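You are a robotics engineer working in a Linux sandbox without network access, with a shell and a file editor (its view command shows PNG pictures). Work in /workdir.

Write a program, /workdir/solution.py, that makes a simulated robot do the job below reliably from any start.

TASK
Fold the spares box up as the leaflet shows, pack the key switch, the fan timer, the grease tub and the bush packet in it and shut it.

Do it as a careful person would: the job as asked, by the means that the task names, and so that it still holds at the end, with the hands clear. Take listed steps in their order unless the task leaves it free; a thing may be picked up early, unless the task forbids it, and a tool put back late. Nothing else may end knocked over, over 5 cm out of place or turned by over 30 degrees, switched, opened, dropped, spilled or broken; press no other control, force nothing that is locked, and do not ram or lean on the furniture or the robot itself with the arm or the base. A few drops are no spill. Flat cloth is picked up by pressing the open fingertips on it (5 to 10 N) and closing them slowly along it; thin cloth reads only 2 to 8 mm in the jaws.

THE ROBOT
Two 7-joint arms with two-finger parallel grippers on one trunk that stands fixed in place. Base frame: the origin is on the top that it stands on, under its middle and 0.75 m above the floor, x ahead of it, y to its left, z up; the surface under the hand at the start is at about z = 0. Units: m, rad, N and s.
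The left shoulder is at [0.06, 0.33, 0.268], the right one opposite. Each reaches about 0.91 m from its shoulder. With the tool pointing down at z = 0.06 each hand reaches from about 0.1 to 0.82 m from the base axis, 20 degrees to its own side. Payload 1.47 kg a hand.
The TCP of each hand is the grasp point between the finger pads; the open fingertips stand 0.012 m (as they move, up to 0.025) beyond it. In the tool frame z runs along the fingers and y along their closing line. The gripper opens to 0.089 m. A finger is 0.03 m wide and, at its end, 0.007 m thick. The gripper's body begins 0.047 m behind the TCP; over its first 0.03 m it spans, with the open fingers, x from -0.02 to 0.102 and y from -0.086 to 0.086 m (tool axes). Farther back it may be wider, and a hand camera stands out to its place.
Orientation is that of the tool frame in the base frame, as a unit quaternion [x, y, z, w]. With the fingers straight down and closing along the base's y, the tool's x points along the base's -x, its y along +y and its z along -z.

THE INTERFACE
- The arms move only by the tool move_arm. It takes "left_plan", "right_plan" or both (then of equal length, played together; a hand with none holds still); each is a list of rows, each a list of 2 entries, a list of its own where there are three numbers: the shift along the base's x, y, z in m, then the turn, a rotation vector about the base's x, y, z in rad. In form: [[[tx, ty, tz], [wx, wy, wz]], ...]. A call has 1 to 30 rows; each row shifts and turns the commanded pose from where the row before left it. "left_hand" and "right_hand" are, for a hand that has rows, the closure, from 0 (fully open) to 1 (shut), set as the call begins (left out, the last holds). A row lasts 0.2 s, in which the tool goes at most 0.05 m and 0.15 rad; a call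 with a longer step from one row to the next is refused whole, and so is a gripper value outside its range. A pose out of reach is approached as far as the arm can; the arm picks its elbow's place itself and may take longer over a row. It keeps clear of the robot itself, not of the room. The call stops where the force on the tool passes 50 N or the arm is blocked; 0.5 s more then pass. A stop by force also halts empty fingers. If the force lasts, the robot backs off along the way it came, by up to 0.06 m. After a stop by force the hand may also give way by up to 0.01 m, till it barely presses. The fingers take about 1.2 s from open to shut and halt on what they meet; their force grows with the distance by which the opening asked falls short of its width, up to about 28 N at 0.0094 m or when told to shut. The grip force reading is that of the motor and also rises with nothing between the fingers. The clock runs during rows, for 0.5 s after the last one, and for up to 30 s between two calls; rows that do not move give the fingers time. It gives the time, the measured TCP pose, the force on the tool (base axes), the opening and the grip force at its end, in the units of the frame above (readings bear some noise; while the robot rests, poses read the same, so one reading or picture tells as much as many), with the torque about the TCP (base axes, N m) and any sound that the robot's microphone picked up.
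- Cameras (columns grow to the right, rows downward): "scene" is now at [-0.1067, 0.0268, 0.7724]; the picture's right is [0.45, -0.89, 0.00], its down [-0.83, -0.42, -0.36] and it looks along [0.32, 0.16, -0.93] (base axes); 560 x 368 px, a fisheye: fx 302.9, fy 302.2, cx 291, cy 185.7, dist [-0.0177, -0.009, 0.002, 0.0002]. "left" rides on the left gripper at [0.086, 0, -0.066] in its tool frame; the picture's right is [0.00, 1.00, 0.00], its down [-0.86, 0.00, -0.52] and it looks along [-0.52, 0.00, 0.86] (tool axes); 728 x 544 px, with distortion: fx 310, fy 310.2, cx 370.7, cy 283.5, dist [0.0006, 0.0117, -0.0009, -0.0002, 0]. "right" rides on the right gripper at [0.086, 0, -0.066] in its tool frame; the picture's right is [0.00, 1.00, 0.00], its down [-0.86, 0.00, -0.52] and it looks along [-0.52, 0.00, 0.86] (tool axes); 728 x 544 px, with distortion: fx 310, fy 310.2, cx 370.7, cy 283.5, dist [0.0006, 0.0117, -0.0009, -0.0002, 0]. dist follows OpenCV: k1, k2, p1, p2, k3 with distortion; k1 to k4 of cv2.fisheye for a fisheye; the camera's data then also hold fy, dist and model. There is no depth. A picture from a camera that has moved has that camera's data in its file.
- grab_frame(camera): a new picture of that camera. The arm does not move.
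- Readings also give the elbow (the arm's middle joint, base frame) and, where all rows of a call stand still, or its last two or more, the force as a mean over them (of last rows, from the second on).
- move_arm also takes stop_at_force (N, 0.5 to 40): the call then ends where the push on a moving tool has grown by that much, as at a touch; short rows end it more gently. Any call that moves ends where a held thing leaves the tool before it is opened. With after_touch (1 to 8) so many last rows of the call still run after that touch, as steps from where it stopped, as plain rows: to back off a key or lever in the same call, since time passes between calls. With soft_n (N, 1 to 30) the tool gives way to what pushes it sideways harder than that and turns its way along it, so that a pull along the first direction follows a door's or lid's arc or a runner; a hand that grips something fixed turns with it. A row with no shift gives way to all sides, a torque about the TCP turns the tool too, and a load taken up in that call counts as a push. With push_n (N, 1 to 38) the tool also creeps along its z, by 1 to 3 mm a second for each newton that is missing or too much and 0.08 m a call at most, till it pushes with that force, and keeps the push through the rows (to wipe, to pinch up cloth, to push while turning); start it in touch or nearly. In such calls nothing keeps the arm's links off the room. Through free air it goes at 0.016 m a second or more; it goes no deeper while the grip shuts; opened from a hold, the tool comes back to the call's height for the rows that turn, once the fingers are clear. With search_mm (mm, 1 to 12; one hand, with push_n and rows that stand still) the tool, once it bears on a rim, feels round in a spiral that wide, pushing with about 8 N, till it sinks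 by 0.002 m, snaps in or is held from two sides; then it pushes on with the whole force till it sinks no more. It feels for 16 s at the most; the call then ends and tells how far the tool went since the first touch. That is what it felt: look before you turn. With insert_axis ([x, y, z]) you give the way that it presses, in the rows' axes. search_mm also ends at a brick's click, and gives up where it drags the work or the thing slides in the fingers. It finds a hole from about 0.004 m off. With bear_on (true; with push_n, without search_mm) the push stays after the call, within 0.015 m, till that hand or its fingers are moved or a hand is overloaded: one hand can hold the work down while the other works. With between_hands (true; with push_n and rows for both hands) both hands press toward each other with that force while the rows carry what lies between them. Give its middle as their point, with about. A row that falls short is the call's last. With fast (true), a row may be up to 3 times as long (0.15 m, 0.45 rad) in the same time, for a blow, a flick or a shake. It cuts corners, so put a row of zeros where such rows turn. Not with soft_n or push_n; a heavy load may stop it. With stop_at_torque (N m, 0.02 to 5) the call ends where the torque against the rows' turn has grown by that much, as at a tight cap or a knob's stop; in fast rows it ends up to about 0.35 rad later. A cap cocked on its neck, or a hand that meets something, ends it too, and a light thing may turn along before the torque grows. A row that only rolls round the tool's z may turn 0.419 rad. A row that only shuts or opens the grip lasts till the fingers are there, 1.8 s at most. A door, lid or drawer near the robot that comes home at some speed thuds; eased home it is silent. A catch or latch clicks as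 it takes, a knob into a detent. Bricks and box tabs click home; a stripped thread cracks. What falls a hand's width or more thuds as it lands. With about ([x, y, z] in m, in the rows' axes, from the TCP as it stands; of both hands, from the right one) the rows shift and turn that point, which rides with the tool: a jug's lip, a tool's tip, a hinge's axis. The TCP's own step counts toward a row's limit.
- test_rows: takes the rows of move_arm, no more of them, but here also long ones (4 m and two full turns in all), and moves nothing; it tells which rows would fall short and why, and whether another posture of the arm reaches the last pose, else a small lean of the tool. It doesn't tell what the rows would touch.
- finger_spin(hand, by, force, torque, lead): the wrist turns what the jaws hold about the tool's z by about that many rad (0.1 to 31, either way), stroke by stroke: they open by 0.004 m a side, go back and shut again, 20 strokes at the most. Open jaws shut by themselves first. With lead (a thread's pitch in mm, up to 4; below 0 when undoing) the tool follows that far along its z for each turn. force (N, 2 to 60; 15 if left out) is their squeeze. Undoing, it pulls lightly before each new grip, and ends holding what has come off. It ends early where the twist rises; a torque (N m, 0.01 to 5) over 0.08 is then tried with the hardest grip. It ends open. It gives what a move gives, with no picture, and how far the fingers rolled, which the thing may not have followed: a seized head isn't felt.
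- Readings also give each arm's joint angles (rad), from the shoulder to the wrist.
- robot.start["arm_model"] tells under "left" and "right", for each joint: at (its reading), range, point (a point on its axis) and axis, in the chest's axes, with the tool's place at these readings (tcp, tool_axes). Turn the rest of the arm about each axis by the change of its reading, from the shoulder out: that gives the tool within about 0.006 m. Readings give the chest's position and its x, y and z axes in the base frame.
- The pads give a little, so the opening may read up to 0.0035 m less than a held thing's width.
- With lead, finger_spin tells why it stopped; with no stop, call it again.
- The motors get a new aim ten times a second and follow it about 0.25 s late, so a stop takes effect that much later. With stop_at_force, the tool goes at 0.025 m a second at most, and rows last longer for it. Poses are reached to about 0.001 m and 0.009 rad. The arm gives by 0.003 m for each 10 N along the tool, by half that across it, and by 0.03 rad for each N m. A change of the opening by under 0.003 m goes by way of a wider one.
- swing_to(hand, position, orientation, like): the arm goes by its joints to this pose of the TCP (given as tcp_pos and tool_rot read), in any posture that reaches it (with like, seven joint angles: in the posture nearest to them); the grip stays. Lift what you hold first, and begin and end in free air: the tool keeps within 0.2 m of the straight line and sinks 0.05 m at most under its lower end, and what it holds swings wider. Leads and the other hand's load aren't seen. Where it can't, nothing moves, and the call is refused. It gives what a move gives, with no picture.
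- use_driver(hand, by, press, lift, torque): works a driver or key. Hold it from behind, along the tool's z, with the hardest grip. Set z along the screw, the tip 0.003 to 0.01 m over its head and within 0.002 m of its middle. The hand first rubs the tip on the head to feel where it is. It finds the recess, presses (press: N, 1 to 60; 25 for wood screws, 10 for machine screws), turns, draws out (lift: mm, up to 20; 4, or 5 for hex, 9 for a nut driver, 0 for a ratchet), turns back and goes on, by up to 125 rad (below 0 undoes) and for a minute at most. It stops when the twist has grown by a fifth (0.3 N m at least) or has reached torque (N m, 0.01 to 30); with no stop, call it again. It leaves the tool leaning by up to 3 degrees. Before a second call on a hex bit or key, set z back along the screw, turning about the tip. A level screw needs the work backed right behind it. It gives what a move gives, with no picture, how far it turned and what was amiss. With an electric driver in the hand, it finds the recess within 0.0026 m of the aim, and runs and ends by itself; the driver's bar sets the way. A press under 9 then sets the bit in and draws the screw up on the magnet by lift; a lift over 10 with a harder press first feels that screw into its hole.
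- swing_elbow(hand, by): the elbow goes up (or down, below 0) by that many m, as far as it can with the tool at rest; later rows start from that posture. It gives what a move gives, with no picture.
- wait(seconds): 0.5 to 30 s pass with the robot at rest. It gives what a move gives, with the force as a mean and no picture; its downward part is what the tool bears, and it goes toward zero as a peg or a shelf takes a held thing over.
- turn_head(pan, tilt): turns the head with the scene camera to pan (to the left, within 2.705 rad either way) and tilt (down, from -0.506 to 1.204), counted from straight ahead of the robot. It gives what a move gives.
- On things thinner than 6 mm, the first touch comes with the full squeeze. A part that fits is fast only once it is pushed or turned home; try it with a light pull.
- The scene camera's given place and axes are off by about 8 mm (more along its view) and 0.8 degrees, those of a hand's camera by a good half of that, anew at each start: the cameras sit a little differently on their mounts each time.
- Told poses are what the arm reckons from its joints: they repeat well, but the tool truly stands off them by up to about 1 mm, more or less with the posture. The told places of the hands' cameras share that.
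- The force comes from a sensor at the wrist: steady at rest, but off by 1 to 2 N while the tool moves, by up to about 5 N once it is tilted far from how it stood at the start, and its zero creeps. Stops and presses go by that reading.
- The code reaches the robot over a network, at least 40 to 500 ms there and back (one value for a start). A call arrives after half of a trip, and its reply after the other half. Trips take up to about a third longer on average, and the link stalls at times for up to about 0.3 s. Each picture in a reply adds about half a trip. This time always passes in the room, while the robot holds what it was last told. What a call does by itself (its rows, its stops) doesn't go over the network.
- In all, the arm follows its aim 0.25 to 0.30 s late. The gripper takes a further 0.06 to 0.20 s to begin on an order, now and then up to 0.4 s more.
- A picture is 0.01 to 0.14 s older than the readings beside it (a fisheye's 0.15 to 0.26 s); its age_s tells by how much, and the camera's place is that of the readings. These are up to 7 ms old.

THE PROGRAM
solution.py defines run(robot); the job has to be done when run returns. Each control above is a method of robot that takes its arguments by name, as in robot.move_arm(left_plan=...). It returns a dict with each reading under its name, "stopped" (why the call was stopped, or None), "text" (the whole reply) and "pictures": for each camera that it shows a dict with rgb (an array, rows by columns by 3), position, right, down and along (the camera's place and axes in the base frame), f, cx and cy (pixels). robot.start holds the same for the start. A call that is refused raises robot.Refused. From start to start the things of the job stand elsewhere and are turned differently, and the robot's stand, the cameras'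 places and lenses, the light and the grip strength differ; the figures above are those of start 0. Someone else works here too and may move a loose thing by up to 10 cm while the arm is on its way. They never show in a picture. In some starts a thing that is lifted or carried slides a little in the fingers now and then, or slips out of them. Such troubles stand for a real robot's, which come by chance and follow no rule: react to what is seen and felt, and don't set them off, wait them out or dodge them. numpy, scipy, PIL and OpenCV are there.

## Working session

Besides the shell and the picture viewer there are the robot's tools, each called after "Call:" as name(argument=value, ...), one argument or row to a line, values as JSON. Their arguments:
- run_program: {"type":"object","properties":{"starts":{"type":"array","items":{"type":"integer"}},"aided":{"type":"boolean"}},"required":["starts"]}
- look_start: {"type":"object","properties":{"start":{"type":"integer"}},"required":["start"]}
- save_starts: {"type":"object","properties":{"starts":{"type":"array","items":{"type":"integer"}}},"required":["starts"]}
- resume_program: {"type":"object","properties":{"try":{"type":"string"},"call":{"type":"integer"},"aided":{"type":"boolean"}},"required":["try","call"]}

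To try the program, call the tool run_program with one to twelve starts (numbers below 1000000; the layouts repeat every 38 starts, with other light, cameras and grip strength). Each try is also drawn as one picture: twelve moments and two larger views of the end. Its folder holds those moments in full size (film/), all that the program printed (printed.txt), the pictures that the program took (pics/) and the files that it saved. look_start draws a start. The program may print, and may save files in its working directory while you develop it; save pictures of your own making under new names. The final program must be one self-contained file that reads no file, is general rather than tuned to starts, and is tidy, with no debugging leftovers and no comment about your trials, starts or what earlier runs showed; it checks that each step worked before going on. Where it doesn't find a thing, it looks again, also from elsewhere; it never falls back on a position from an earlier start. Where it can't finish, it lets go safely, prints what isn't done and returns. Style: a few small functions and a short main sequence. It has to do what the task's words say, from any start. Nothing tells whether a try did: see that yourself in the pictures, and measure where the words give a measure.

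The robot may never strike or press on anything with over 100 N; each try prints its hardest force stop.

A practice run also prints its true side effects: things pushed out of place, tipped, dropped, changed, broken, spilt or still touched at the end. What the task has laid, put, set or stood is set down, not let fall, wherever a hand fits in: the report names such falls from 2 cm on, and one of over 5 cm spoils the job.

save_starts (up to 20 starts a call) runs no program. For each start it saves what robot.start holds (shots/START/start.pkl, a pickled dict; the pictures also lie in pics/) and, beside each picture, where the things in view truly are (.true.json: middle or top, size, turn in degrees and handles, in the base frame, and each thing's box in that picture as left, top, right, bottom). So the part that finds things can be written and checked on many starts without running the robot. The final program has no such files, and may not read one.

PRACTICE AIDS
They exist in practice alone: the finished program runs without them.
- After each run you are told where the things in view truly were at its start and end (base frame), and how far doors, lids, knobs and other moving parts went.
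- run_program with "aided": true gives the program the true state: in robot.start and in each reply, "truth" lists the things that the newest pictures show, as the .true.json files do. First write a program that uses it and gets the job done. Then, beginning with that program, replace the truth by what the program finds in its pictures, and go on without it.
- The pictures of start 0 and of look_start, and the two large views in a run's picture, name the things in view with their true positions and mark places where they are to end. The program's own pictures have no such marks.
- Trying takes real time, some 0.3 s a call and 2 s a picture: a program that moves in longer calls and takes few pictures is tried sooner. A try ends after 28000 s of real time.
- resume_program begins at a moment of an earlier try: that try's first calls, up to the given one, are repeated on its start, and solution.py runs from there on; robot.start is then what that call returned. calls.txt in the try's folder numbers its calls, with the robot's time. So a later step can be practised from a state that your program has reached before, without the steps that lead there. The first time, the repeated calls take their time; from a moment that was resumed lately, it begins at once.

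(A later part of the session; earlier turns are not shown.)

View /tmp/a.png

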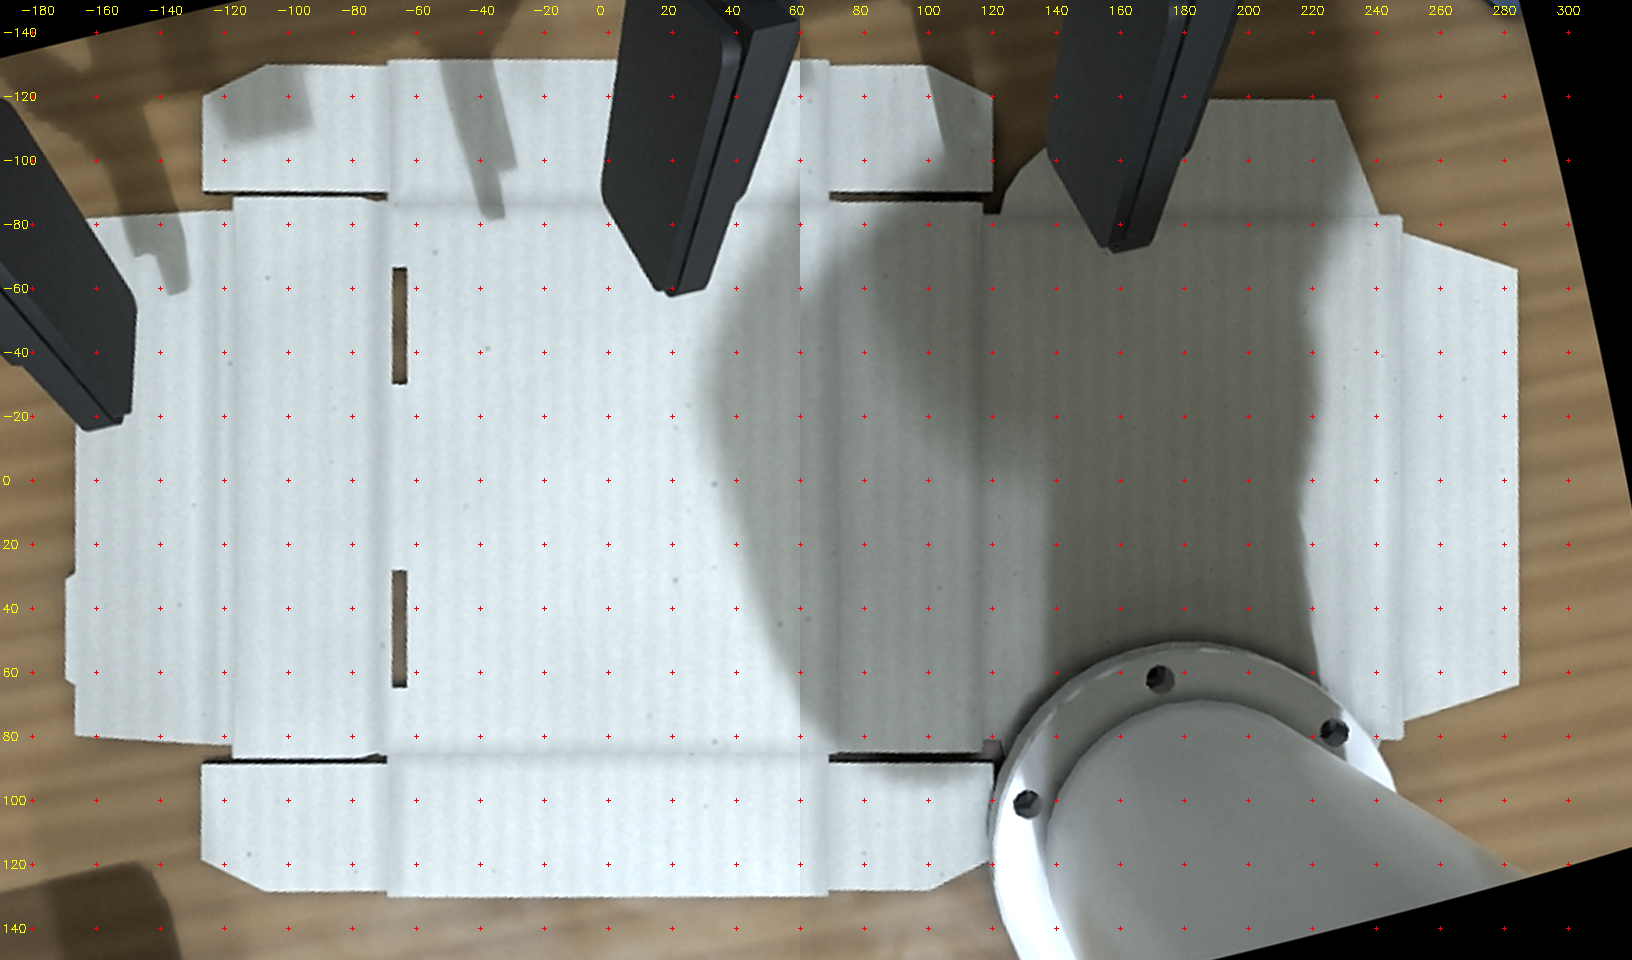

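```bash
cd /workdir; python3 -c "
import mujoco; print(mujoco.__version__)
import sys; print(sys.version)
for m in ['numba','torch','sklearn','skimage','trimesh','shapely','OpenGL','glfw']:
    try:
        __import__(m); print(m,'yes')
    except Exception as e: print(m,'no')
"; which gcc g++ cc
```

```text
3.10.0
3.13.15 (main, Aug  5 2026, 12:25:43) [GCC 15.3.0]
numba no
torch no
sklearn no
skimage no
trimesh no
shapely no
OpenGL yes
glfw yeswhich: no gcc in (/usr/local/sbin:/usr/local/bin:/usr/sbin:/usr/bin:/sbin:/bin)
which: no g++ in (/usr/local/sbin:/usr/local/bin:/usr/sbin:/usr/bin:/sbin:/bin)
which: no cc in (/usr/local/sbin:/usr/local/bin:/usr/sbin:/usr/bin:/sbin:/bin)
```

```bash
cd /workdir; cat > dev/lib.py <<'EOF'
import numpy as np
from scipy.spatial.transform import Rotation as Rot
np.set_printoptions(precision=4, suppress=True, linewidth=170)
DOWN = np.diag([-1.0, 1.0, -1.0])
def Rx(a): return Rot.from_euler('x', a, degrees=True).as_matrix()
def Ry(a): return Rot.from_euler('y', a, degrees=True).as_matrix()
def Rz(a): return Rot.from_euler('z', a, degrees=True).as_matrix()
A = lambda *a: np.array(a, float)

class Bot:
    def __init__(s, robot):
        s.r = robot; s.st = dict(robot.start); s.T = {}
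        s.truth(robot.start)
    def truth(s, r):
        for t in r.get('truth') or []: s.T[t['name'].replace('spares box ', '')] = t
    def pose(s, h):
        return np.array(s.st[h + '_tcp_pos']), Rot.from_quat(s.st[h + '_tool_rot']).as_matrix()
    def F(s, h): return np.array(s.st[h + '_contact_force'])
    def rows(s, h, poses, step=0.045, turn=0.14):
        p0, R0 = s.pose(h); out = []
        for p, R in poses:
            d = np.array(p) - p0; w = Rot.from_matrix(R @ R0.T).as_rotvec()
            n = int(max(np.linalg.norm(d) / step, np.linalg.norm(w) / turn)) + 1
            out += [[list(d / n), list(w / n)]] * n
            p0, R0 = np.array(p), R
        return out
    def call(s, **kw):
        r = s.r.move_arm(**kw); s.st.update(r)
        if r['stopped']: print('  stopped:', r['stopped'])
        for l in r['text'].split('\n'):
            if not l.startswith(('clock', 'left_', 'right_', 'chest', 'head', 'left joints', 'right joints')): print('  >', l[:300])
        return r
    def path(s, h, poses, grip=None, step=0.045, turn=0.14, **kw):
        rows = s.rows(h, poses, step, turn)
        if grip is not None: kw[h + '_hand'] = grip
        for i in range(0, len(rows), 30):
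            r = s.call(**{h + '_plan': rows[i:i + 30]}, **kw)
            if r['stopped']: break
        return r
    def go(s, h, p, R, **kw): return s.path(h, [(p, R)], **kw)
    def by(s, h, d, **kw):
        p, R = s.pose(h); return s.go(h, p + d, R, **kw)
    def wait(s, t): s.st.update(s.r.wait(seconds=t))
    def snap(s, c):
        r = s.r.grab_frame(camera=c); s.truth(r)
        print('  ', c, {t['name'].replace('spares box ', ''): t.get('now', (t.get('centre'), t.get('yaw'), t.get('tilt'))) for t in r.get('truth') or [] if t['name'].startswith('spares box') and 'inside' not in t['name']})
        return r['pictures'][c]
    def show(s, tag=''):
        print(tag, 't', s.st['clock'], *[f"{h[0]} {np.array(s.st[h+'_tcp_pos'])} F{s.F(h)} w{s.st[h+'_width']}" for h in ('left', 'right')])
    def frame(s):
        b = s.T['spares box']
        return np.array([*b['centre'][:2], 0.0]), Rz(b['yaw'])
EOF
cat > dev/mk.sh <<'EOF'
#!/bin/bash
cat /workdir/dev/lib.py /workdir/dev/$1.py > /workdir/solution.py
EOF
chmod +x dev/mk.sh
cat > dev/e1.py <<'EOF'

def run(robot):
    b = Bot(robot)
    c, B = b.frame()
    print(c, b.T['spares box'])
    b.go('right', [0.36, -0.1, 0.2], DOWN, grip=1)
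    # table touch, closed fingers, several tilts
    for R in (DOWN, Rx(30) @ DOWN, Ry(-30) @ DOWN, Ry(30) @ DOWN):
        b.go('right', [0.40, -0.1, 0.045], R)
        b.by('right', [0, 0, -0.04], stop_at_force=3, step=0.004); b.show('touch')
        b.wait(1); b.show('wait')
        b.by('right', [0, 0, -0.002]); b.show('2mm')
        b.call(right_plan=[[[0,0,0],[0,0,0]]]*2); b.show('zero')
        b.by('right', [0, 0, 0.03])
    for g in (0, 0.5):
        b.go('right', [0.40, -0.1, 0.045], DOWN, grip=g); b.wait(1)
        b.by('right', [0, 0, -0.04], stop_at_force=3, step=0.004); b.show('touch g%s' % g)
        b.by('right', [0, 0, 0.03])
    # drag the blank
    b.go('right', c + [0, -0.05, 0.04], DOWN, grip=0); b.wait(1)
    b.by('right', [0, 0, -0.04], stop_at_force=3, step=0.004); b.show('touch card')
    b.by('right', [0, 0, -0.001]); b.show()
    b.snap('right')
    p, R = b.pose('right')
    b.go('right', p + [0.05, 0.03, 0], Rz(13) @ R, step=0.01, push_n=5); b.show('dragged')
    b.snap('right')
    b.by('right', [0, 0, 0.1]); b.snap('right'); b.snap('scene')
EOF
dev/mk.sh e1
```

```text
(no output)
```

Call:
run_program(
  starts=[0],
  aided=true,
)

```text
start 0: the program ran to its end; ended at 61 s after 43 calls; force stops 0; side effects: none; picture: runs/005_start0/film.png
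truly, at the start (base frame, m): spares box middle [0.213, -0.179, 0.002], turned 167.0 degrees; key switch middle [0.248, 0.241, 0.022], turned -175.0 degrees; spares box inside top [0.213, -0.18, 0.003], turned 167.0 degrees; fan timer middle [0.271, 0.153, 0.024], turned -175.0 degrees; grease tub middle [0.176, 0.139, 0.022], turned -175.0 degrees; bush packet middle [0.152, 0.228, 0.019], turned -85.0 degrees; box leaflet middle [0.591, -0.155, 0.133], turned -86.0 degrees; spares box left front ear middle [0.341, -0.109, 0.002], turned to -0.0 degrees (shut 90.0, open 0.0); spares box left side middle [0.319, -0.203, 0.002], turned to 0.0 degrees (shut 90.0, open 0.0); spares box inner wall middle [0.246, -0.037, 0.002], turned to 0.0 degrees (shut 90.0, open 0.0); spares box wall top middle [0.24, -0.062, 0.002], turned to -0.0 degrees (shut 90.0, open 0.0); spares box front wall middle [0.234, -0.087, 0.002], turned to -0.0 degrees (shut 90.0, open 0.0); spares tray middle [0.217, 0.188, 0.007], turned -175.0 degrees; spares box left back ear middle [0.298, -0.295, 0.002], turned to 0.0 degrees (shut 90.0, open 0.0); rim cap middle [0.442, 0.235, 0.645], turned -90.0 degrees; rim cap middle [0.442, 0.28, 0.645], turned -90.0 degrees
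truly, at the end (base frame, m): spares box middle [0.233, -0.168, 0.002], turned 170.0 degrees; key switch middle [0.248, 0.241, 0.022], turned -175.0 degrees; spares box inside top [0.233, -0.17, 0.003], turned 170.0 degrees; fan timer middle [0.271, 0.153, 0.024], turned -175.0 degrees; grease tub middle [0.176, 0.139, 0.022], turned -175.0 degrees; bush packet middle [0.152, 0.228, 0.019], turned -85.0 degrees; spares box left side middle [0.341, -0.188, 0.002], turned to 0.2 degrees (shut 90.0, open 0.0); spares box back wall middle [0.216, -0.261, 0.002], turned to -0.0 degrees (shut 90.0, open 0.0); spares box left back ear middle [0.324, -0.28, 0.002], turned to 0.1 degrees (shut 90.0, open 0.0); spares box front wall middle [0.25, -0.076, 0.002], turned to 0.0 degrees (shut 90.0, open 0.0); spares box left front ear middle [0.358, -0.093, 0.002], turned to -0.0 degrees (shut 90.0, open 0.0); spares box wall top middle [0.255, -0.05, 0.002], turned to -0.0 degrees (shut 90.0, open 0.0); spares box right side middle [0.126, -0.149, 0.002], turned to 0.1 degrees (shut 90.0, open 0.0); spares box right back ear middle [0.109, -0.241, 0.002], turned to 0.2 degrees (shut 90.0, open 0.0); spares box inner wall middle [0.259, -0.025, 0.002], turned to -0.0 degrees (shut 90.0, open 0.0); spares box lid middle [0.201, -0.349, 0.002], turned to -0.0 degrees (shut 90.0, open 0.0)
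truly, parts that move: spares box left front ear turns from 90 (shut) to 0 (open) degrees: -0 at the start, -0 to -0 on the way, -0 at the end; spares box left side turns from 90 (shut) to 0 (open) degrees: 0 at the start, 0 to 0.2 on the way, 0.2 at the end; spares box inner wall turns from 90 (shut) to 0 (open) degrees: 0 at the start, 0 to 0 on the way, -0 at the end; spares box wall top turns from 90 (shut) to 0 (open) degrees: -0 at the start, -0 to -0 on the way, -0 at the end; spares box front wall turns from 90 (shut) to 0 (open) degrees: -0 at the start, -0 to -0 on the way, 0 at the end; spares box left back ear turns from 90 (shut) to 0 (open) degrees: 0 at the start, 0 to 0.1 on the way, 0.1 at the end; spares box right front ear turns from 90 (shut) to 0 (open) degrees: -0 at the start, -0 to -0 on the way, -0 at the end; spares box back wall turns from 90 (shut) to 0 (open) degrees: -0 at the start, -0 to -0 on the way, -0 at the end
 commanded pose now lies on the row's line, as far along as the tool got
touch g0 t 41.4 l [0.3917 0.2477 0.2983] F[0.3 0.4 0.4] w0.0888 r [ 0.4009 -0.099   0.0124] F[-0.1  0.3  0.7] w0.0885
  stopped: stopped in row 8 (right hand): the force on the tool changed by as much as was asked; the commanded pose now lies on the row's line, as far along as the tool got
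  > stopped in row 8 (right hand): the force on the tool changed by as much as was asked; the commanded pose now lies on the row's line, as far along as the tool got
touch g0.5 t 47.4 l [0.3917 0.2477 0.2983] F[0.5 0.2 0.5] w0.0888 r [ 0.4015 -0.0994  0.0236] F[ 0.2 -0.4  1.1] w0.0448
  > right hand out of reach, approached as far as the arm can: row 6 (row 6: the arm would meet the robot's body; short by 0.009 m and 0.0 rad)
  stopped: stopped in row 9 (right hand): the force on the tool changed by as much as was asked; the commanded pose now lies on the row's line, as far along as the tool got
  > stopped in row 9 (right hand): the force on the tool changed by as much as was asked; the commanded pose now lies on the row's line, as far along as the tool got
touch card t 55.8 l [0.3917 0.2478 0.2983] F[ 0.2 -0.1  0.2] w0.0888 r [ 0.2211 -0.2233  0.015 ] F[0.2 0.4 1. ] w0.0888
 t 56.7 l [0.3917 0.2477 0.2983] F[0.3 0.  0.2] w0.0888 r [ 0.2211 -0.2233  0.0149] F[-0.4 -0.5  3.7] w0.0888
   right {'spares box': ([0.213, -0.179, 0.002], 167.0, 0), 'back wall': 0.0, 'left side': 0.0, 'left back ear': 0.0, 'right side': 0.0, 'front wall': -0.0, 'right back ear': 0.0, 'lid': 0.0, 'wall top': -0.0, 'left front ear': -0.0, 'left lid wing': 0.0}
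dragged t 58.8 l [0.3917 0.2477 0.2983] F[0.4 0.  0.3] w0.0888 r [ 0.2708 -0.1933  0.0151] F[-1.6  0.1  3.8] w0.0893
   right {'spares box': ([0.233, -0.168, 0.002], 170.0, 0), 'left side': 0.2, 'back wall': 0.0, 'left back ear': 0.1, 'front wall': 0.0, 'left front ear': -0.0, 'wall top': -0.0, 'right side': 0.1, 'inner wall': -0.0, 'right back ear': 0.2, 'lid': -0.0}
   right {'spares box': ([0.233, -0.168, 0.002], 170.0, 0), 'left side': 0.2, 'back wall': -0.0, 'left back ear': 0.1, 'front wall': 0.0, 'left front ear': -0.0, 'wall top': -0.0, 'right side': 0.1, 'right back ear': 0.2, 'inner wall': -0.0, 'lid': -0.0}
   scene {'spares box': ([0.233, -0.168, 0.002], 170.0, 0), 'left side': 0.2, 'back wall': -0.0, 'left back ear': 0.1, 'front wall': 0.0, 'left front ear': -0.0, 'wall top': -0.0, 'right side': 0.1, 'right back ear': 0.2, 'inner wall': -0.0, 'lid': -0.0}
```

```bash
cd /workdir; cat runs/$(ls runs | tail -1)/printed.txt
```

```text
[ 0.213 -0.179  0.   ] {'name': 'spares box', 'centre': [0.213, -0.179, 0.002], 'size': [0.173, 0.143, 0.003], 'yaw': 167.0, 'tilt': 0, 'foot_top_z': [0.0, 0.003]}
  stopped: stopped in row 8 (right hand): the force on the tool changed by as much as was asked; the commanded pose now lies on the row's line, as far along as the tool got
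  > stopped in row 8 (right hand): the force on the tool changed by as much as was asked; the commanded pose now lies on the row's line, as far along as the tool got
touch t 4.9 l [0.3917 0.2477 0.2983] F[-0.1 -0.1  0.2] w0.0888 r [ 0.4005 -0.0993  0.0241] F[ 0.  -0.3  1.2] w0.0
wait t 6.5 l [0.3917 0.2477 0.2983] F[0.  0.1 0.2] w0.0888 r [ 0.4006 -0.0992  0.0241] F[0.3 0.2 0.6] w0.0
2mm t 7.4 l [0.3917 0.2477 0.2983] F[-0.1  0.   0. ] w0.0888 r [ 0.4007 -0.0991  0.0241] F[-1.2 -1.   5.2] w0.0
zero t 8.4 l [0.3917 0.2477 0.2983] F[0.1 0.3 0.1] w0.0888 r [ 0.4007 -0.0991  0.0241] F[-1.4 -1.3  5.3] w0.0
  stopped: stopped in row 8 (right hand): the force on the tool changed by as much as was asked; the commanded pose now lies on the row's line, as far along as the tool got
  > stopped in row 8 (right hand): the force on the tool changed by as much as was asked; the commanded pose now lies on the row's line, as far along as the tool got
touch t 14.3 l [0.3917 0.2477 0.2983] F[0.2 0.1 0.1] w0.0888 r [ 0.4002 -0.0998  0.023 ] F[ 0.2 -1.2  1. ] w0.0
wait t 15.9 l [0.3917 0.2477 0.2983] F[ 0.1  0.2 -0.2] w0.0888 r [ 0.4001 -0.0996  0.023 ] F[ 0.4 -0.6  0.5] w0.0
2mm t 16.7 l [0.3917 0.2477 0.2983] F[0.1 0.1 0. ] w0.0888 r [ 0.4001 -0.0997  0.0229] F[-1.2 -1.7  5.9] w0.0
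zero t 17.8 l [0.3917 0.2477 0.2983] F[ 0.   0.3 -0.1] w0.0888 r [ 0.4001 -0.0997  0.0229] F[-1.  -1.7  5.8] w0.0
  stopped: stopped in row 7 (right hand): the force on the tool changed by as much as was asked; the commanded pose now lies on the row's line, as far along as the tool got
  > stopped in row 7 (right hand): the force on the tool changed by as much as was asked; the commanded pose now lies on the row's line, as far along as the tool got
touch t 22.6 l [0.3917 0.2477 0.2983] F[0.2 0.2 0.2] w0.0888 r [ 0.4002 -0.1003  0.0285] F[-0.4 -0.3  0.7] w0.0
wait t 24.2 l [0.3917 0.2477 0.2983] F[0.1 0.  0.2] w0.0888 r [ 0.4003 -0.1002  0.0285] F[-0.1 -0.4  0.2] w0.0
2mm t 25.0 l [0.3917 0.2477 0.2983] F[0.2 0.  0.3] w0.0888 r [ 0.4003 -0.1002  0.0284] F[-1.7 -1.4  5.2] w0.0
zero t 26.1 l [0.3916 0.2477 0.2983] F[0.1 0.2 0.3] w0.0888 r [ 0.4003 -0.1002  0.0284] F[-1.6 -1.5  5.4] w0.0
  stopped: stopped in row 6 (right hand): the force on the tool changed by as much as was asked; the commanded pose now lies on the row's line, as far along as the tool got
  > stopped in row 6 (right hand): the force on the tool changed by as much as was asked; the commanded pose now lies on the row's line, as far along as the tool got
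touch t 31.1 l [0.3917 0.2477 0.2983] F[0.3 0.2 0.1] w0.0888 r [ 0.399  -0.0999  0.0285] F[-0.2 -0.7  0.9] w0.0
wait t 32.7 l [0.3917 0.2477 0.2983] F[0.2 0.1 0.1] w0.0888 r [ 0.3991 -0.0998  0.0285] F[ 0.1 -0.3  0.2] w0.0
2mm t 33.6 l [0.3917 0.2477 0.2983] F[0.  0.3 0.1] w0.0888 r [ 0.3991 -0.0997  0.0285] F[-1.4 -1.4  5.3] w0.0
zero t 34.6 l [0.3917 0.2477 0.2983] F[0.3 0.3 0. ] w0.0888 r [ 0.3991 -0.0997  0.0285] F[-1.7 -1.3  5.4] w0.0
  stopped: stopped in row 11 (right hand): the force on the tool changed by as much as was asked; the commanded pose now lies on the row's line, as far along as the tool got
  > stopped in row 11 (right hand): the force on the tool changed by as much as was asked; the commanded pose now lies on the row's line, as far along as the tool got
touch g0 t 41.4 l [0.3917 0.2477 0.2983] F[0.3 0.4 0.4] w0.0888 r [ 0.4009 -0.099   0.0124] F[-0.1  0.3  0.7] w0.0885
  stopped: stopped in row 8 (right hand): the force on the tool changed by as much as was asked; the commanded pose now lies on the row's line, as far along as the tool got
  > stopped in row 8 (right hand): the force on the tool changed by as much as was asked; the commanded pose now lies on the row's line, as far along as the tool got
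touch g0.5 t 47.4 l [0.3917 0.2477 0.2983] F[0.5 0.2 0.5] w0.0888 r [ 0.4015 -0.0994  0.0236] F[ 0.2 -0.4  1.1] w0.0448
  > right hand out of reach, approached as far as the arm can: row 6 (row 6: the arm would meet the robot's body; short by 0.009 m and 0.0 rad)
  stopped: stopped in row 9 (right hand): the force on the tool changed by as much as was asked; the commanded pose now lies on the row's line, as far along as the tool got
  > stopped in row 9 (right hand): the force on the tool changed by as much as was asked; the commanded pose now lies on the row's line, as far along as the tool got
touch card t 55.8 l [0.3917 0.2478 0.2983] F[ 0.2 -0.1  0.2] w0.0888 r [ 0.2211 -0.2233  0.015 ] F[0.2 0.4 1. ] w0.0888
 t 56.7 l [0.3917 0.2477 0.2983] F[0.3 0.  0.2] w0.0888 r [ 0.2211 -0.2233  0.0149] F[-0.4 -0.5  3.7] w0.0888
   right {'spares box': ([0.213, -0.179, 0.002], 167.0, 0), 'back wall': 0.0, 'left side': 0.0, 'left back ear': 0.0, 'right side': 0.0, 'front wall': -0.0, 'right back ear': 0.0, 'lid': 0.0, 'wall top': -0.0, 'left front ear': -0.0, 'left lid wing': 0.0}
dragged t 58.8 l [0.3917 0.2477 0.2983] F[0.4 0.  0.3] w0.0888 r [ 0.2708 -0.1933  0.0151] F[-1.6  0.1  3.8] w0.0893
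   right {'spares box': ([0.233, -0.168, 0.002], 170.0, 0), 'left side': 0.2, 'back wall': 0.0, 'left back ear': 0.1, 'front wall': 0.0, 'left front ear': -0.0, 'wall top': -0.0, 'right side': 0.1, 'inner wall': -0.0, 'right back ear': 0.2, 'lid': -0.0}
   right {'spares box': ([0.233, -0.168, 0.002], 170.0, 0), 'left side': 0.2, 'back wall': -0.0, 'left back ear': 0.1, 'front wall': 0.0, 'left front ear': -0.0, 'wall top': -0.0, 'right side': 0.1, 'right back ear': 0.2, 'inner wall': -0.0, 'lid': -0.0}
   scene {'spares box': ([0.233, -0.168, 0.002], 170.0, 0), 'left side': 0.2, 'back wall': -0.0, 'left back ear': 0.1, 'front wall': 0.0, 'left front ear': -0.0, 'wall top': -0.0, 'right side': 0.1, 'right back ear': 0.2, 'inner wall': -0.0, 'lid': -0.0}
```

```bash
cd /workdir; python3 - <<'EOF'
s=open('dev/lib.py').read()
s=s.replace("A = lambda","""LOG = open('log.txt', 'w', buffering=1)
_print = print
def print(*a): _print(*a, file=LOG)
A = lambda""")
s=s.replace("""        if r['stopped']: print('  stopped:', r['stopped'])
""","")
s=s.replace("print('  >', l[:300])","print('  >', l.replace('the force on the tool changed by as much as was asked; the commanded pose now lies on the row\\'s line, as far along as the tool got', 'touch')[:260])")
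# commanded pose tracking
s=s.replace("s.truth(robot.start)\n","s.truth(robot.start); s.cmd = {h: s.meas(h) for h in ('left', 'right')}\n")
s=s.replace("""    def pose(s, h):
""","""    def pose(s, h): return s.cmd[h]
    def meas(s, h):
""")
s=s.replace("""s.st.update(r)
        for l""","""s.st.update(r)
        for h in ('left', 'right'):
            if h + '_plan' in kw:
                p, R = s.cmd[h]
                for d, w in kw[h + '_plan']: p, R = p + d, Rot.from_rotvec(w).as_matrix() @ R
                s.cmd[h] = s.meas(h) if r['stopped'] or 'out of reach' in r['text'] or 'push_n' in kw else (p, R)
        for l""")
s=s.replace("""        print('  ', c, {t['name'].replace('spares box ', ''): t.get('now', (t.get('centre'), t.get('yaw'), t.get('tilt'))) for t in r.get('truth') or [] if t['name'].startswith('spares box') and 'inside' not in t['name']})
""","""        ab = lambda n: ''.join(w[0] for w in n.split()[2:]).upper() if len(n.split()) > 3 else n.split()[-1]
        print('  ', c, *sorted(f"{ab(t['name'])}={t['now'] if 'now' in t else (t['centre'], t['yaw'], t['tilt'])}" for t in r.get('truth') or [] if t['name'].startswith('spares box') and 'inside' not in t['name'] and abs(t.get('now', 9)) > 0.6))
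""")
open('dev/lib.py','w').write(s)
EOF
cat > dev/e2.py <<'EOF'

def run(robot):
    b = Bot(robot)
    c, B = b.frame()
    W = lambda u, v, z: c + B @ A(u, v, z) / 1000
    # box yaw ~178: u = -x, v = -y
    b.path('right', [([0.36, -0.25, 0.22], Rz(-a) @ DOWN) for a in (90, 180, 270)], grip=1)
    b.go('left', [0.3, 0.05, 0.2], Rx(-30) @ DOWN, grip=1)
    RL = Rx(-30) @ DOWN
    b.go('left', W(45, -45, 40), RL)
    b.by('left', [0, 0, -0.03], stop_at_force=3, step=0.004)
    b.by('left', [0, 0, -0.002]); b.show('hold')
    lean = 15
    # tool: y along u, camera toward +v, leaning toward -u
    R = B @ Ry(-lean) @ np.array([[0, 1, 0], [1, 0, 0], [0, 0, -1.0]])
    edge = A(0, 0.0044, 0.024)
    def at(r, z, v=20): return W(-(86.5 + r), v, z) - R @ edge, R
    b.go('right', *at(54, 30))
    b.go('right', *at(54, -4), stop_at_force=2, step=0.003); b.show('table')
    z0 = (b.meas('right')[0] + R @ edge)[2] * 1000; print('z0', z0)
    b.go('right', *at(54, z0 + 0.5))
    b.go('right', *at(40, z0 + 0.5), stop_at_force=2, step=0.002); b.show('edge')
    r0 = -(B.T @ (b.meas('right')[0] + R @ edge - c))[0] * 1000 - 86.5; print('r0', r0)
    b.go('right', *at(r0 - 1, z0 + 0.5)); b.show('preload')
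    b.snap('right')
    def arc(t):
        s = np.interp(t, [15, 70], [0, 11]); a = np.radians(t); l = np.radians(lean)
        rr = r0 - np.interp(t, [0, 10, 20], [1, 1, 0])
        if t <= 75: return at(rr * np.cos(a) - s * np.sin(l), z0 + 0.5 + rr * np.sin(a) - s * np.cos(l))
        return at(34 * np.cos(a) + 1.5 * np.sin(a), 1.5 + 34 * np.sin(a) - 1.5 * np.cos(a))
    t0 = 0
    for t in (10, 25, 45, 70, 90):
        b.path('right', [arc(x) for x in np.arange(t0 + 2.5, t + 1, 2.5)]); b.wait(1); b.show(t); b.snap('right'); t0 = t
    for t in (90, 110, 130, 150):
        b.path('right', [arc(x) for x in np.arange(80, t + 1, 10)]); b.wait(1); b.show(t); b.snap('right')
        b.path('right', [arc(x) for x in np.arange(t, 79, -10)] + [at(50, 30)]); b.wait(1); b.show('rel'); b.snap('right')
    b.wait(15); b.snap('right')
EOF
dev/mk.sh e2
```

```text
(no output)
```

Call:
run_program(
  starts=[2],
  aided=true,
)

```text
start 2: the program ran to its end; ended at 89 s after 53 calls; force stops 0; side effects: spares box is still touched; picture: runs/006_start2/film.png
truly, at the start (base frame, m): spares box middle [0.274, -0.196, 0.002], turned 178.0 degrees; key switch middle [0.286, 0.229, 0.022], turned -137.0 degrees; spares box inside top [0.274, -0.197, 0.003], turned 178.0 degrees; fan timer middle [0.358, 0.173, 0.024], turned -137.0 degrees; grease tub middle [0.291, 0.105, 0.022], turned -137.0 degrees; bush packet middle [0.218, 0.159, 0.019], turned -47.0 degrees; spares tray middle [0.294, 0.168, 0.007], turned -137.0 degrees; fan vane middle [0.442, -0.05, 0.655], turned 0.0 degrees; spares box inner wall middle [0.28, -0.05, 0.002], turned to 0.0 degrees (shut 90.0, open 0.0); spares box wall top middle [0.279, -0.075, 0.002], turned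 to -0.0 degrees (shut 90.0, open 0.0); fan vane middle [0.442, -0.12, 0.655], turned 0.0 degrees; spares box front wall middle [0.278, -0.101, 0.002], turned to -0.0 degrees (shut 90.0, open 0.0); fan vane middle [0.442, 0.02, 0.655], turned 0.0 degrees; spares box left front ear middle [0.387, -0.104, 0.002], turned to -0.0 degrees (shut 90.0, open 0.0); rim cap middle [0.442, 0.09, 0.645], turned -90.0 degrees; fan vane middle [0.442, -0.19, 0.655], turned 0.0 degrees
truly, at the end (base frame, m): spares box middle [0.274, -0.196, 0.002], turned 178.0 degrees; key switch middle [0.286, 0.229, 0.022], turned -137.0 degrees; spares box inside top [0.274, -0.198, 0.003], turned 178.0 degrees; fan timer middle [0.358, 0.173, 0.024], turned -137.0 degrees; grease tub middle [0.291, 0.105, 0.022], turned -137.0 degrees; bush packet middle [0.218, 0.159, 0.019], turned -47.0 degrees; spares box left side middle [0.383, -0.201, 0.002], turned to -0.0 degrees (shut 90.0, open 0.0); spares box front wall middle [0.278, -0.102, 0.002], turned to 0.0 degrees (shut 90.0, open 0.0); spares box right side middle [0.165, -0.191, 0.002], turned to 0.0 degrees (shut 90.0, open 0.0); spares box right front ear middle [0.169, -0.095, 0.002], turned to 0.0 degrees (shut 90.0, open 0.0); spares box wall top middle [0.279, -0.076, 0.002], turned to -0.0 degrees (shut 90.0, open 0.0); spares box left back ear middle [0.379, -0.294, 0.002], turned to 0.0 degrees (shut 90.0, open 0.0); spares box inner wall middle [0.28, -0.05, 0.002], turned to 0.0 degrees (shut 90.0, open 0.0); spares box left front ear middle [0.387, -0.104, 0.002], turned to 0.0 degrees (shut 90.0, open 0.0); spares box back wall middle [0.27, -0.29, 0.002], turned to 0.0 degrees (shut 90.0, open 0.0); spares box right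 back ear middle [0.161, -0.285, 0.002], turned to 0.0 degrees (shut 90.0, open 0.0)
truly, parts that move: spares box inner wall turns from 90 (shut) to 0 (open) degrees: 0 at the start, 0 to 0 on the way, 0 at the end; spares box wall top turns from 90 (shut) to 0 (open) degrees: -0 at the start, -0 to -0 on the way, -0 at the end; spares box front wall turns from 90 (shut) to 0 (open) degrees: -0 at the start, -0 to -0 on the way, 0 at the end; spares box left front ear turns from 90 (shut) to 0 (open) degrees: -0 at the start, -0 to -0 on the way, 0 at the end; spares box left back ear turns from 90 (shut) to 0 (open) degrees: 0 at the start, 0 to 0 on the way, 0 at the end; spares box left side turns from 90 (shut) to 0 (open) degrees: 0 at the start, 0 to 0 on the way, -0 at the end; spares box back wall turns from 90 (shut) to 0 (open) degrees: -0 at the start, -0 to -0 on the way, 0 at the end; spares box left lid wing turns from 90 (shut) to 0 (open) degrees: 0 at the start, 0 to 0 on the way, 0 at the end
```

```bash
cd /workdir; cat runs/$(ls runs | tail -1)/log.txt
```

```text
  > stopped in row 6 (left hand): touch
hold t 16.6 l [ 0.2306 -0.1501  0.026 ] F[0.3 1.1 3.3] w0.0 r [ 0.3597 -0.2506  0.2202] F[-0.1  0.   0.2] w0.0
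  > stopped in row 12 (right hand): touch
table t 21.3 l [ 0.2306 -0.1501  0.0262] F[0.  0.3 0.9] w0.0 r [ 0.4242 -0.2222  0.025 ] F[0.  0.2 0.8] w0.0
z0 2.956583967513457
  > stopped in row 7 (right hand): touch
edge t 24.1 l [ 0.2306 -0.1501  0.0263] F[0.1 0.3 0.6] w0.0 r [ 0.4142 -0.2206  0.0256] F[-0.6  0.6  2.2] w0.0
r0 44.01139084882638
preload t 25.0 l [ 0.2306 -0.1501  0.0263] F[0.1 0.2 0.3] w0.0 r [ 0.4137 -0.2211  0.0259] F[0.3 0.3 0.8] w0.0
   right box=([0.274, -0.196, 0.002], 178.0, 0)
10 t 28.3 l [ 0.2306 -0.1502  0.0263] F[0.  0.2 0.2] w0.0 r [ 0.4131 -0.2213  0.0331] F[ 0.1  0.1 -0.2] w0.0
   right box=([0.274, -0.196, 0.002], 178.0, 0)
25 t 31.9 l [ 0.2306 -0.1502  0.0263] F[0.  0.1 0.3] w0.0 r [ 0.4101 -0.2214  0.042 ] F[-0.1  0.3  0. ] w0.0
   right box=([0.274, -0.196, 0.002], 178.0, 0)
45 t 36.0 l [ 0.2306 -0.1502  0.0263] F[0.  0.1 0.3] w0.0 r [ 0.3997 -0.2211  0.0506] F[0.  0.2 0.1] w0.0
   right box=([0.274, -0.196, 0.002], 178.0, 0)
70 t 40.4 l [ 0.2306 -0.1502  0.0263] F[0.  0.  0.3] w0.0 r [ 0.3832 -0.2197  0.0564] F[0.  0.3 0. ] w0.0
   right box=([0.274, -0.196, 0.002], 178.0, 0)
90 t 44.5 l [ 0.2306 -0.1502  0.0263] F[0.1 0.1 0.3] w0.0 r [ 0.3723 -0.219   0.0569] F[0.  0.1 0.1] w0.0
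   right box=([0.274, -0.196, 0.002], 178.0, 0)
90 t 47.4 l [ 0.2306 -0.1502  0.0263] F[-0.1  0.1  0.3] w0.0 r [ 0.3718 -0.219   0.0568] F[0.  0.2 0. ] w0.0
   right box=([0.274, -0.196, 0.002], 178.0, 0)
rel t 50.4 l [ 0.2305 -0.1502  0.0263] F[0.3 0.1 0.2] w0.0 r [ 0.42   -0.2214  0.0522] F[-0.1  0.2  0. ] w0.0
   right box=([0.274, -0.196, 0.002], 178.0, 0)
110 t 53.7 l [ 0.2306 -0.1502  0.0263] F[0.  0.  0.3] w0.0 r [ 0.3604 -0.2188  0.0555] F[0.3 0.2 0.1] w0.0
   right box=([0.274, -0.196, 0.002], 178.0, 0)
rel t 57.2 l [ 0.2307 -0.1502  0.0263] F[0.2 0.1 0.3] w0.0 r [ 0.4206 -0.2208  0.0517] F[-0.1  0.1  0. ] w0.0
   right box=([0.274, -0.196, 0.002], 178.0, 0)
130 t 60.8 l [ 0.2306 -0.1502  0.0263] F[ 0.  -0.1  0.4] w0.0 r [ 0.35   -0.2188  0.0504] F[0.2 0.1 0.1] w0.0
   right box=([0.274, -0.196, 0.002], 178.0, 0)
rel t 64.9 l [ 0.2305 -0.1502  0.0263] F[0.1 0.1 0.3] w0.0 r [ 0.4203 -0.2208  0.0519] F[0. 0. 0.] w0.0
   right box=([0.274, -0.196, 0.002], 178.0, 0)
150 t 68.9 l [ 0.2306 -0.1502  0.0263] F[0.1 0.  0.3] w0.0 r [ 0.3421 -0.2186  0.0418] F[0.2 0.2 0. ] w0.0
   right box=([0.274, -0.196, 0.002], 178.0, 0)
rel t 73.2 l [ 0.2304 -0.1502  0.0263] F[0.  0.1 0.4] w0.0 r [ 0.4201 -0.2204  0.0514] F[0.  0.2 0. ] w0.0
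   right box=([0.274, -0.196, 0.002], 178.0, 0)
   right box=([0.274, -0.196, 0.002], 178.0, 0)
```

```bash
cd /workdir; cat > dev/e2.py <<'EOF'

def run(robot):
    b = Bot(robot)
    c, B = b.frame()
    W = lambda u, v, z: c + B @ A(u, v, z) / 1000
    variant = 0 if c[0] < 0.28 else 1
    b.path('right', [([0.36, -0.25, 0.22], Rz(-a) @ DOWN) for a in (90, 180, 270)], grip=1 - variant)
    b.go('left', [0.3, 0.05, 0.2], Rx(-30) @ DOWN, grip=1)
    RL = Rx(-30) @ DOWN
    b.go('left', W(45, -55, 40), RL)
    b.by('left', [0, 0, -0.03], stop_at_force=3, step=0.004)
    b.call(left_plan=[[[0, 0, 0], [0, 0, 0]]] * 4, push_n=8, bear_on=True); b.show('hold')
    lean = (3, 10)[variant]
    R = B @ Ry(-lean) @ np.array([[0, 1, 0], [1, 0, 0], [0, 0, -1.0]])
    edge = (A(0, 0.0044, 0.024), A(0, -0.0444, 0.0122))[variant]
    def at(r, z, v=40): return W(-(86.5 + r), v, z) - R @ edge, R
    b.go('right', *at(54, 20))
    b.go('right', *at(54, -4), stop_at_force=2, step=0.003); b.show('table')
    z0 = (b.meas('right')[0] + R @ edge)[2] * 1000; print('z0', z0)
    b.go('right', *at(54, z0 + 0.3))
    b.go('right', *at(40, z0 + 0.3), stop_at_force=2, step=0.002); b.show('edge')
    r0 = -(B.T @ (b.meas('right')[0] + R @ edge - c))[0] * 1000 - 86.5; print('r0', r0)
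    b.go('right', *at(r0 - 1, z0 + 0.3)); b.show('preload')
    def arc(t):
        s = np.interp(t, [15, 70], [0, 11]); a = np.radians(t); l = np.radians(lean)
        rr = r0 - np.interp(t, [0, 10, 20], [1, 1.5, 1])
        if t <= 75: return at(rr * np.cos(a) - s * np.sin(l), z0 + 0.5 + rr * np.sin(a) - s * np.cos(l))
        return at(34 * np.cos(a) + 1.5 * np.sin(a), 1.5 + 34 * np.sin(a) - 1.5 * np.cos(a))
    t0 = 0
    for t in (10, 25, 45, 70):
        b.path('right', [arc(x) for x in np.arange(t0 + 2.5, t + 1, 2.5)]); b.wait(1); b.show(t); b.snap('right'); t0 = t
        if b.T['left side']['now'] < 3: return
    for t in (90, 110, 130, 150):
        b.path('right', [arc(x) for x in np.arange(80, t + 1, 10)]); b.wait(1); b.show(t); b.snap('right')
        b.path('right', [arc(x) for x in np.arange(t, 79, -10)] + [at(50, 20)]); b.show('rel'); b.snap('right')
    b.wait(15); b.snap('right')
EOF
dev/mk.sh e2
```

```text
(no output)
```

Call:
run_program(
  starts=[2,30],
  aided=true,
)

```text
start 2: the program ran to its end; ended at 29 s after 14 calls; force stops 0; side effects: spares box is still touched; picture: runs/007_start2/film.png
truly, at the start (base frame, m): spares box middle [0.274, -0.196, 0.002], turned 178.0 degrees; key switch middle [0.286, 0.229, 0.022], turned -137.0 degrees; spares box inside top [0.274, -0.197, 0.003], turned 178.0 degrees; fan timer middle [0.358, 0.173, 0.024], turned -137.0 degrees; grease tub middle [0.291, 0.105, 0.022], turned -137.0 degrees; bush packet middle [0.218, 0.159, 0.019], turned -47.0 degrees; spares tray middle [0.294, 0.168, 0.007], turned -137.0 degrees; fan vane middle [0.442, -0.05, 0.655], turned 0.0 degrees; spares box inner wall middle [0.28, -0.05, 0.002], turned to 0.0 degrees (shut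 90.0, open 0.0); spares box wall top middle [0.279, -0.075, 0.002], turned to -0.0 degrees (shut 90.0, open 0.0); fan vane middle [0.442, -0.12, 0.655], turned 0.0 degrees; spares box front wall middle [0.278, -0.101, 0.002], turned to -0.0 degrees (shut 90.0, open 0.0); fan vane middle [0.442, 0.02, 0.655], turned 0.0 degrees; spares box left front ear middle [0.387, -0.104, 0.002], turned to -0.0 degrees (shut 90.0, open 0.0); rim cap middle [0.442, 0.09, 0.645], turned -90.0 degrees; fan vane middle [0.442, -0.19, 0.655], turned 0.0 degrees
truly, at the end (base frame, m): spares box middle [0.274, -0.197, 0.002], turned 178.0 degrees; key switch middle [0.286, 0.229, 0.022], turned -137.0 degrees; spares box inside top [0.274, -0.199, 0.003], turned 178.0 degrees; fan timer middle [0.358, 0.173, 0.024], turned -137.0 degrees; grease tub middle [0.291, 0.105, 0.022], turned -137.0 degrees; bush packet middle [0.218, 0.159, 0.019], turned -47.0 degrees; spares box left side middle [0.383, -0.202, 0.002], turned to -0.0 degrees (shut 90.0, open 0.0); spares box front wall middle [0.278, -0.103, 0.002], turned to 0.0 degrees (shut 90.0, open 0.0); spares box left back ear middle [0.379, -0.295, 0.002], turned to 0.1 degrees (shut 90.0, open 0.0); spares box right front ear middle [0.169, -0.096, 0.002], turned to 0.0 degrees (shut 90.0, open 0.0); spares box wall top middle [0.279, -0.077, 0.002], turned to -0.0 degrees (shut 90.0, open 0.0); spares box right side middle [0.165, -0.193, 0.002], turned to 0.0 degrees (shut 90.0, open 0.0); spares box inner wall middle [0.28, -0.052, 0.002], turned to -0.0 degrees (shut 90.0, open 0.0); spares box left front ear middle [0.387, -0.105, 0.002], turned to 0.1 degrees (shut 90.0, open 0.0); spares box back wall middle [0.27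, -0.291, 0.002], turned to 0.0 degrees (shut 90.0, open 0.0); spares box left lid wing middle [0.365, -0.387, 0.002], turned to 0.0 degrees (shut 90.0, open 0.0)
truly, parts that move: spares box inner wall turns from 90 (shut) to 0 (open) degrees: 0 at the start, 0 to 0 on the way, -0 at the end; spares box wall top turns from 90 (shut) to 0 (open) degrees: -0 at the start, -0 to -0 on the way, -0 at the end; spares box front wall turns from 90 (shut) to 0 (open) degrees: -0 at the start, -0 to -0 on the way, 0 at the end; spares box left front ear turns from 90 (shut) to 0 (open) degrees: -0 at the start, -0 to 0.1 on the way, 0.1 at the end; spares box left back ear turns from 90 (shut) to 0 (open) degrees: 0 at the start, 0 to 0.1 on the way, 0.1 at the end; spares box left side turns from 90 (shut) to 0 (open) degrees: 0 at the start, 0 to 0 on the way, -0 at the end; spares box back wall turns from 90 (shut) to 0 (open) degrees: -0 at the start, -0 to -0 on the way, 0 at the end; spares box left lid wing turns from 90 (shut) to 0 (open) degrees: 0 at the start, 0 to 0 on the way, 0 at the end

start 30: the program ran to its end; ended at 29 s after 14 calls; force stops 0; side effects: spares box is still touched; picture: runs/007_start30/film.png
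truly, at the start (base frame, m): spares box middle [0.284, -0.212, 0.002], turned 164.0 degrees; key switch middle [0.261, 0.158, 0.022], turned -91.0 degrees; spares box inside top [0.283, -0.214, 0.003], turned 164.0 degrees; fan timer middle [0.351, 0.172, 0.024], turned -91.0 degrees; grease tub middle [0.355, 0.077, 0.022], turned -91.0 degrees; bush packet middle [0.264, 0.061, 0.019], turned -1.0 degrees; spares tray middle [0.31, 0.122, 0.007], turned -91.0 degrees; spares box front wall middle [0.31, -0.122, 0.002], turned to -0.0 degrees (shut 90.0, open 0.0); spares box left front ear middle [0.415, -0.15, 0.002], turned to -0.0 degrees (shut 90.0, open 0.0); spares box wall top middle [0.317, -0.097, 0.002], turned to -0.0 degrees (shut 90.0, open 0.0); spares box left side middle [0.388, -0.243, 0.002], turned to 0.0 degrees (shut 90.0, open 0.0); fan vane middle [0.442, -0.19, 0.655], turned 0.0 degrees; box leaflet middle [0.574, -0.271, 0.133], turned -101.0 degrees; fan vane middle [0.442, -0.12, 0.655], turned 0.0 degrees; spares box inner wall middle [0.324, -0.072, 0.002], turned to 0.0 degrees (shut 90.0, open 0.0); fan vane middle [0.442, -0.26, 0.655], turned 0.0 degrees
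truly, at the end (base frame, m): spares box middle [0.283, -0.215, 0.002], turned 164.0 degrees; key switch middle [0.261, 0.158, 0.022], turned -91.0 degrees; spares box inside top [0.283, -0.216, 0.003], turned 164.0 degrees; fan timer middle [0.351, 0.172, 0.024], turned -91.0 degrees; grease tub middle [0.355, 0.077, 0.022], turned -91.0 degrees; bush packet middle [0.264, 0.061, 0.019], turned -1.0 degrees; spares box left side middle [0.388, -0.245, 0.002], turned to 0.7 degrees (shut 90.0, open 0.0); spares box front wall middle [0.31, -0.124, 0.002], turned to 0.0 degrees (shut 90.0, open 0.0); spares box left back ear middle [0.362, -0.335, 0.002], turned to 0.0 degrees (shut 90.0, open 0.0); spares box right front ear middle [0.206, -0.091, 0.002], turned to 0.0 degrees (shut 90.0, open 0.0); spares box wall top middle [0.317, -0.099, 0.002], turned to -0.0 degrees (shut 90.0, open 0.0); spares box right side middle [0.178, -0.184, 0.002], turned to 0.0 degrees (shut 90.0, open 0.0); spares box inner wall middle [0.324, -0.075, 0.002], turned to -0.0 degrees (shut 90.0, open 0.0); spares box back wall middle [0.257, -0.305, 0.002], turned to 0.0 degrees (shut 90.0, open 0.0); spares box left front ear middle [0.415, -0.152, 0.002], turned to 0.0 degrees (shut 90.0, open 0.0); spares box left lid wing middle [0.326, -0.421, 0.002], turned to -0.0 degrees (shut 90.0, open 0.0)
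truly, parts that move: spares box front wall turns from 90 (shut) to 0 (open) degrees: -0 at the start, -0 to -0 on the way, 0 at the end; spares box left front ear turns from 90 (shut) to 0 (open) degrees: -0 at the start, -0 to -0 on the way, 0 at the end; spares box wall top turns from 90 (shut) to 0 (open) degrees: -0 at the start, -0 to -0 on the way, -0 at the end; spares box left side turns from 90 (shut) to 0 (open) degrees: 0 at the start, 0 to 0.8 on the way, 0.7 at the end; spares box inner wall turns from 90 (shut) to 0 (open) degrees: 0 at the start, 0 to 0 on the way, -0 at the end; spares box left back ear turns from 90 (shut) to 0 (open) degrees: 0 at the start, 0 to 0 on the way, 0 at the end; spares box back wall turns from 90 (shut) to 0 (open) degrees: -0 at the start, -0 to -0 on the way, 0 at the end; spares box left lid wing turns from 90 (shut) to 0 (open) degrees: 0 at the start, 0 to 0 on the way, -0 at the end
```

```bash
cd /workdir; for r in $(ls runs | tail -2); do echo $r; cat runs/$r/log.txt; done
```

```text
007_start2
  > stopped in row 6 (left hand): touch
hold t 17.9 l [ 0.2323 -0.1417  0.0257] F[0.8 3.4 7.7] w0.0 r [ 0.3601 -0.2501  0.22  ] F[0.  0.1 0.2] w0.0
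  > stopped in row 8 (right hand): touch
table t 22.0 l [ 0.2323 -0.1419  0.0257] F[0.7 2.9 7.3] w0.0 r [ 0.4183 -0.2415  0.0249] F[0.1 0.3 0.9] w0.0
z0 1.163169373359179
  > stopped in row 6 (right hand): touch
edge t 24.8 l [ 0.2322 -0.142   0.0257] F[-0.1  2.8  7.6] w0.0 r [ 0.4102 -0.2403  0.026 ] F[-2.6  0.3  5. ] w0.0
r0 45.513045441170846
preload t 25.6 l [ 0.2322 -0.1421  0.0257] F[-0.1  2.7  7.6] w0.0 r [ 0.4102 -0.2403  0.0255] F[-1.4 -0.4  5.5] w0.0
10 t 28.7 l [ 0.2322 -0.1421  0.0257] F[0.  2.5 7.5] w0.0 r [ 0.4087 -0.2408  0.0317] F[0. 0. 0.] w0.0
   right box=([0.274, -0.197, 0.002], 178.0, 0)
007_start30
  > stopped in row 6 (left hand): touch
hold t 18.2 l [ 0.2571 -0.1488  0.0261] F[0.1 2.9 6.8] w0.0 r [ 0.3599 -0.25    0.2188] F[ 0.1 -0.1  0. ] w0.0888
  > stopped in row 8 (right hand): touch
table t 22.1 l [ 0.2572 -0.1489  0.0261] F[0.  2.4 7. ] w0.0 r [ 0.3676 -0.2773  0.0208] F[-0.1 -0.2  0.3] w0.0888
z0 1.0753663248393477
  > stopped in row 7 (right hand): touch
edge t 25.1 l [ 0.2571 -0.149   0.0261] F[-0.2  2.4  7. ] w0.0 r [ 0.3592 -0.2752  0.0208] F[0.2 0.3 0.5] w0.0888
r0 44.814116888401486
preload t 26.0 l [ 0.2571 -0.1491  0.0261] F[-0.1  2.3  6.8] w0.0 r [ 0.3587 -0.2754  0.0208] F[ 1.5 -0.7 -0.5] w0.0888
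10 t 29.1 l [ 0.257  -0.1492  0.026 ] F[-0.4  2.6  7.4] w0.0 r [ 0.3569 -0.2748  0.0291] F[-0.1  0.2 -0.1] w0.0888
   right LS=0.7 box=([0.283, -0.215, 0.002], 164.0, 0)
```

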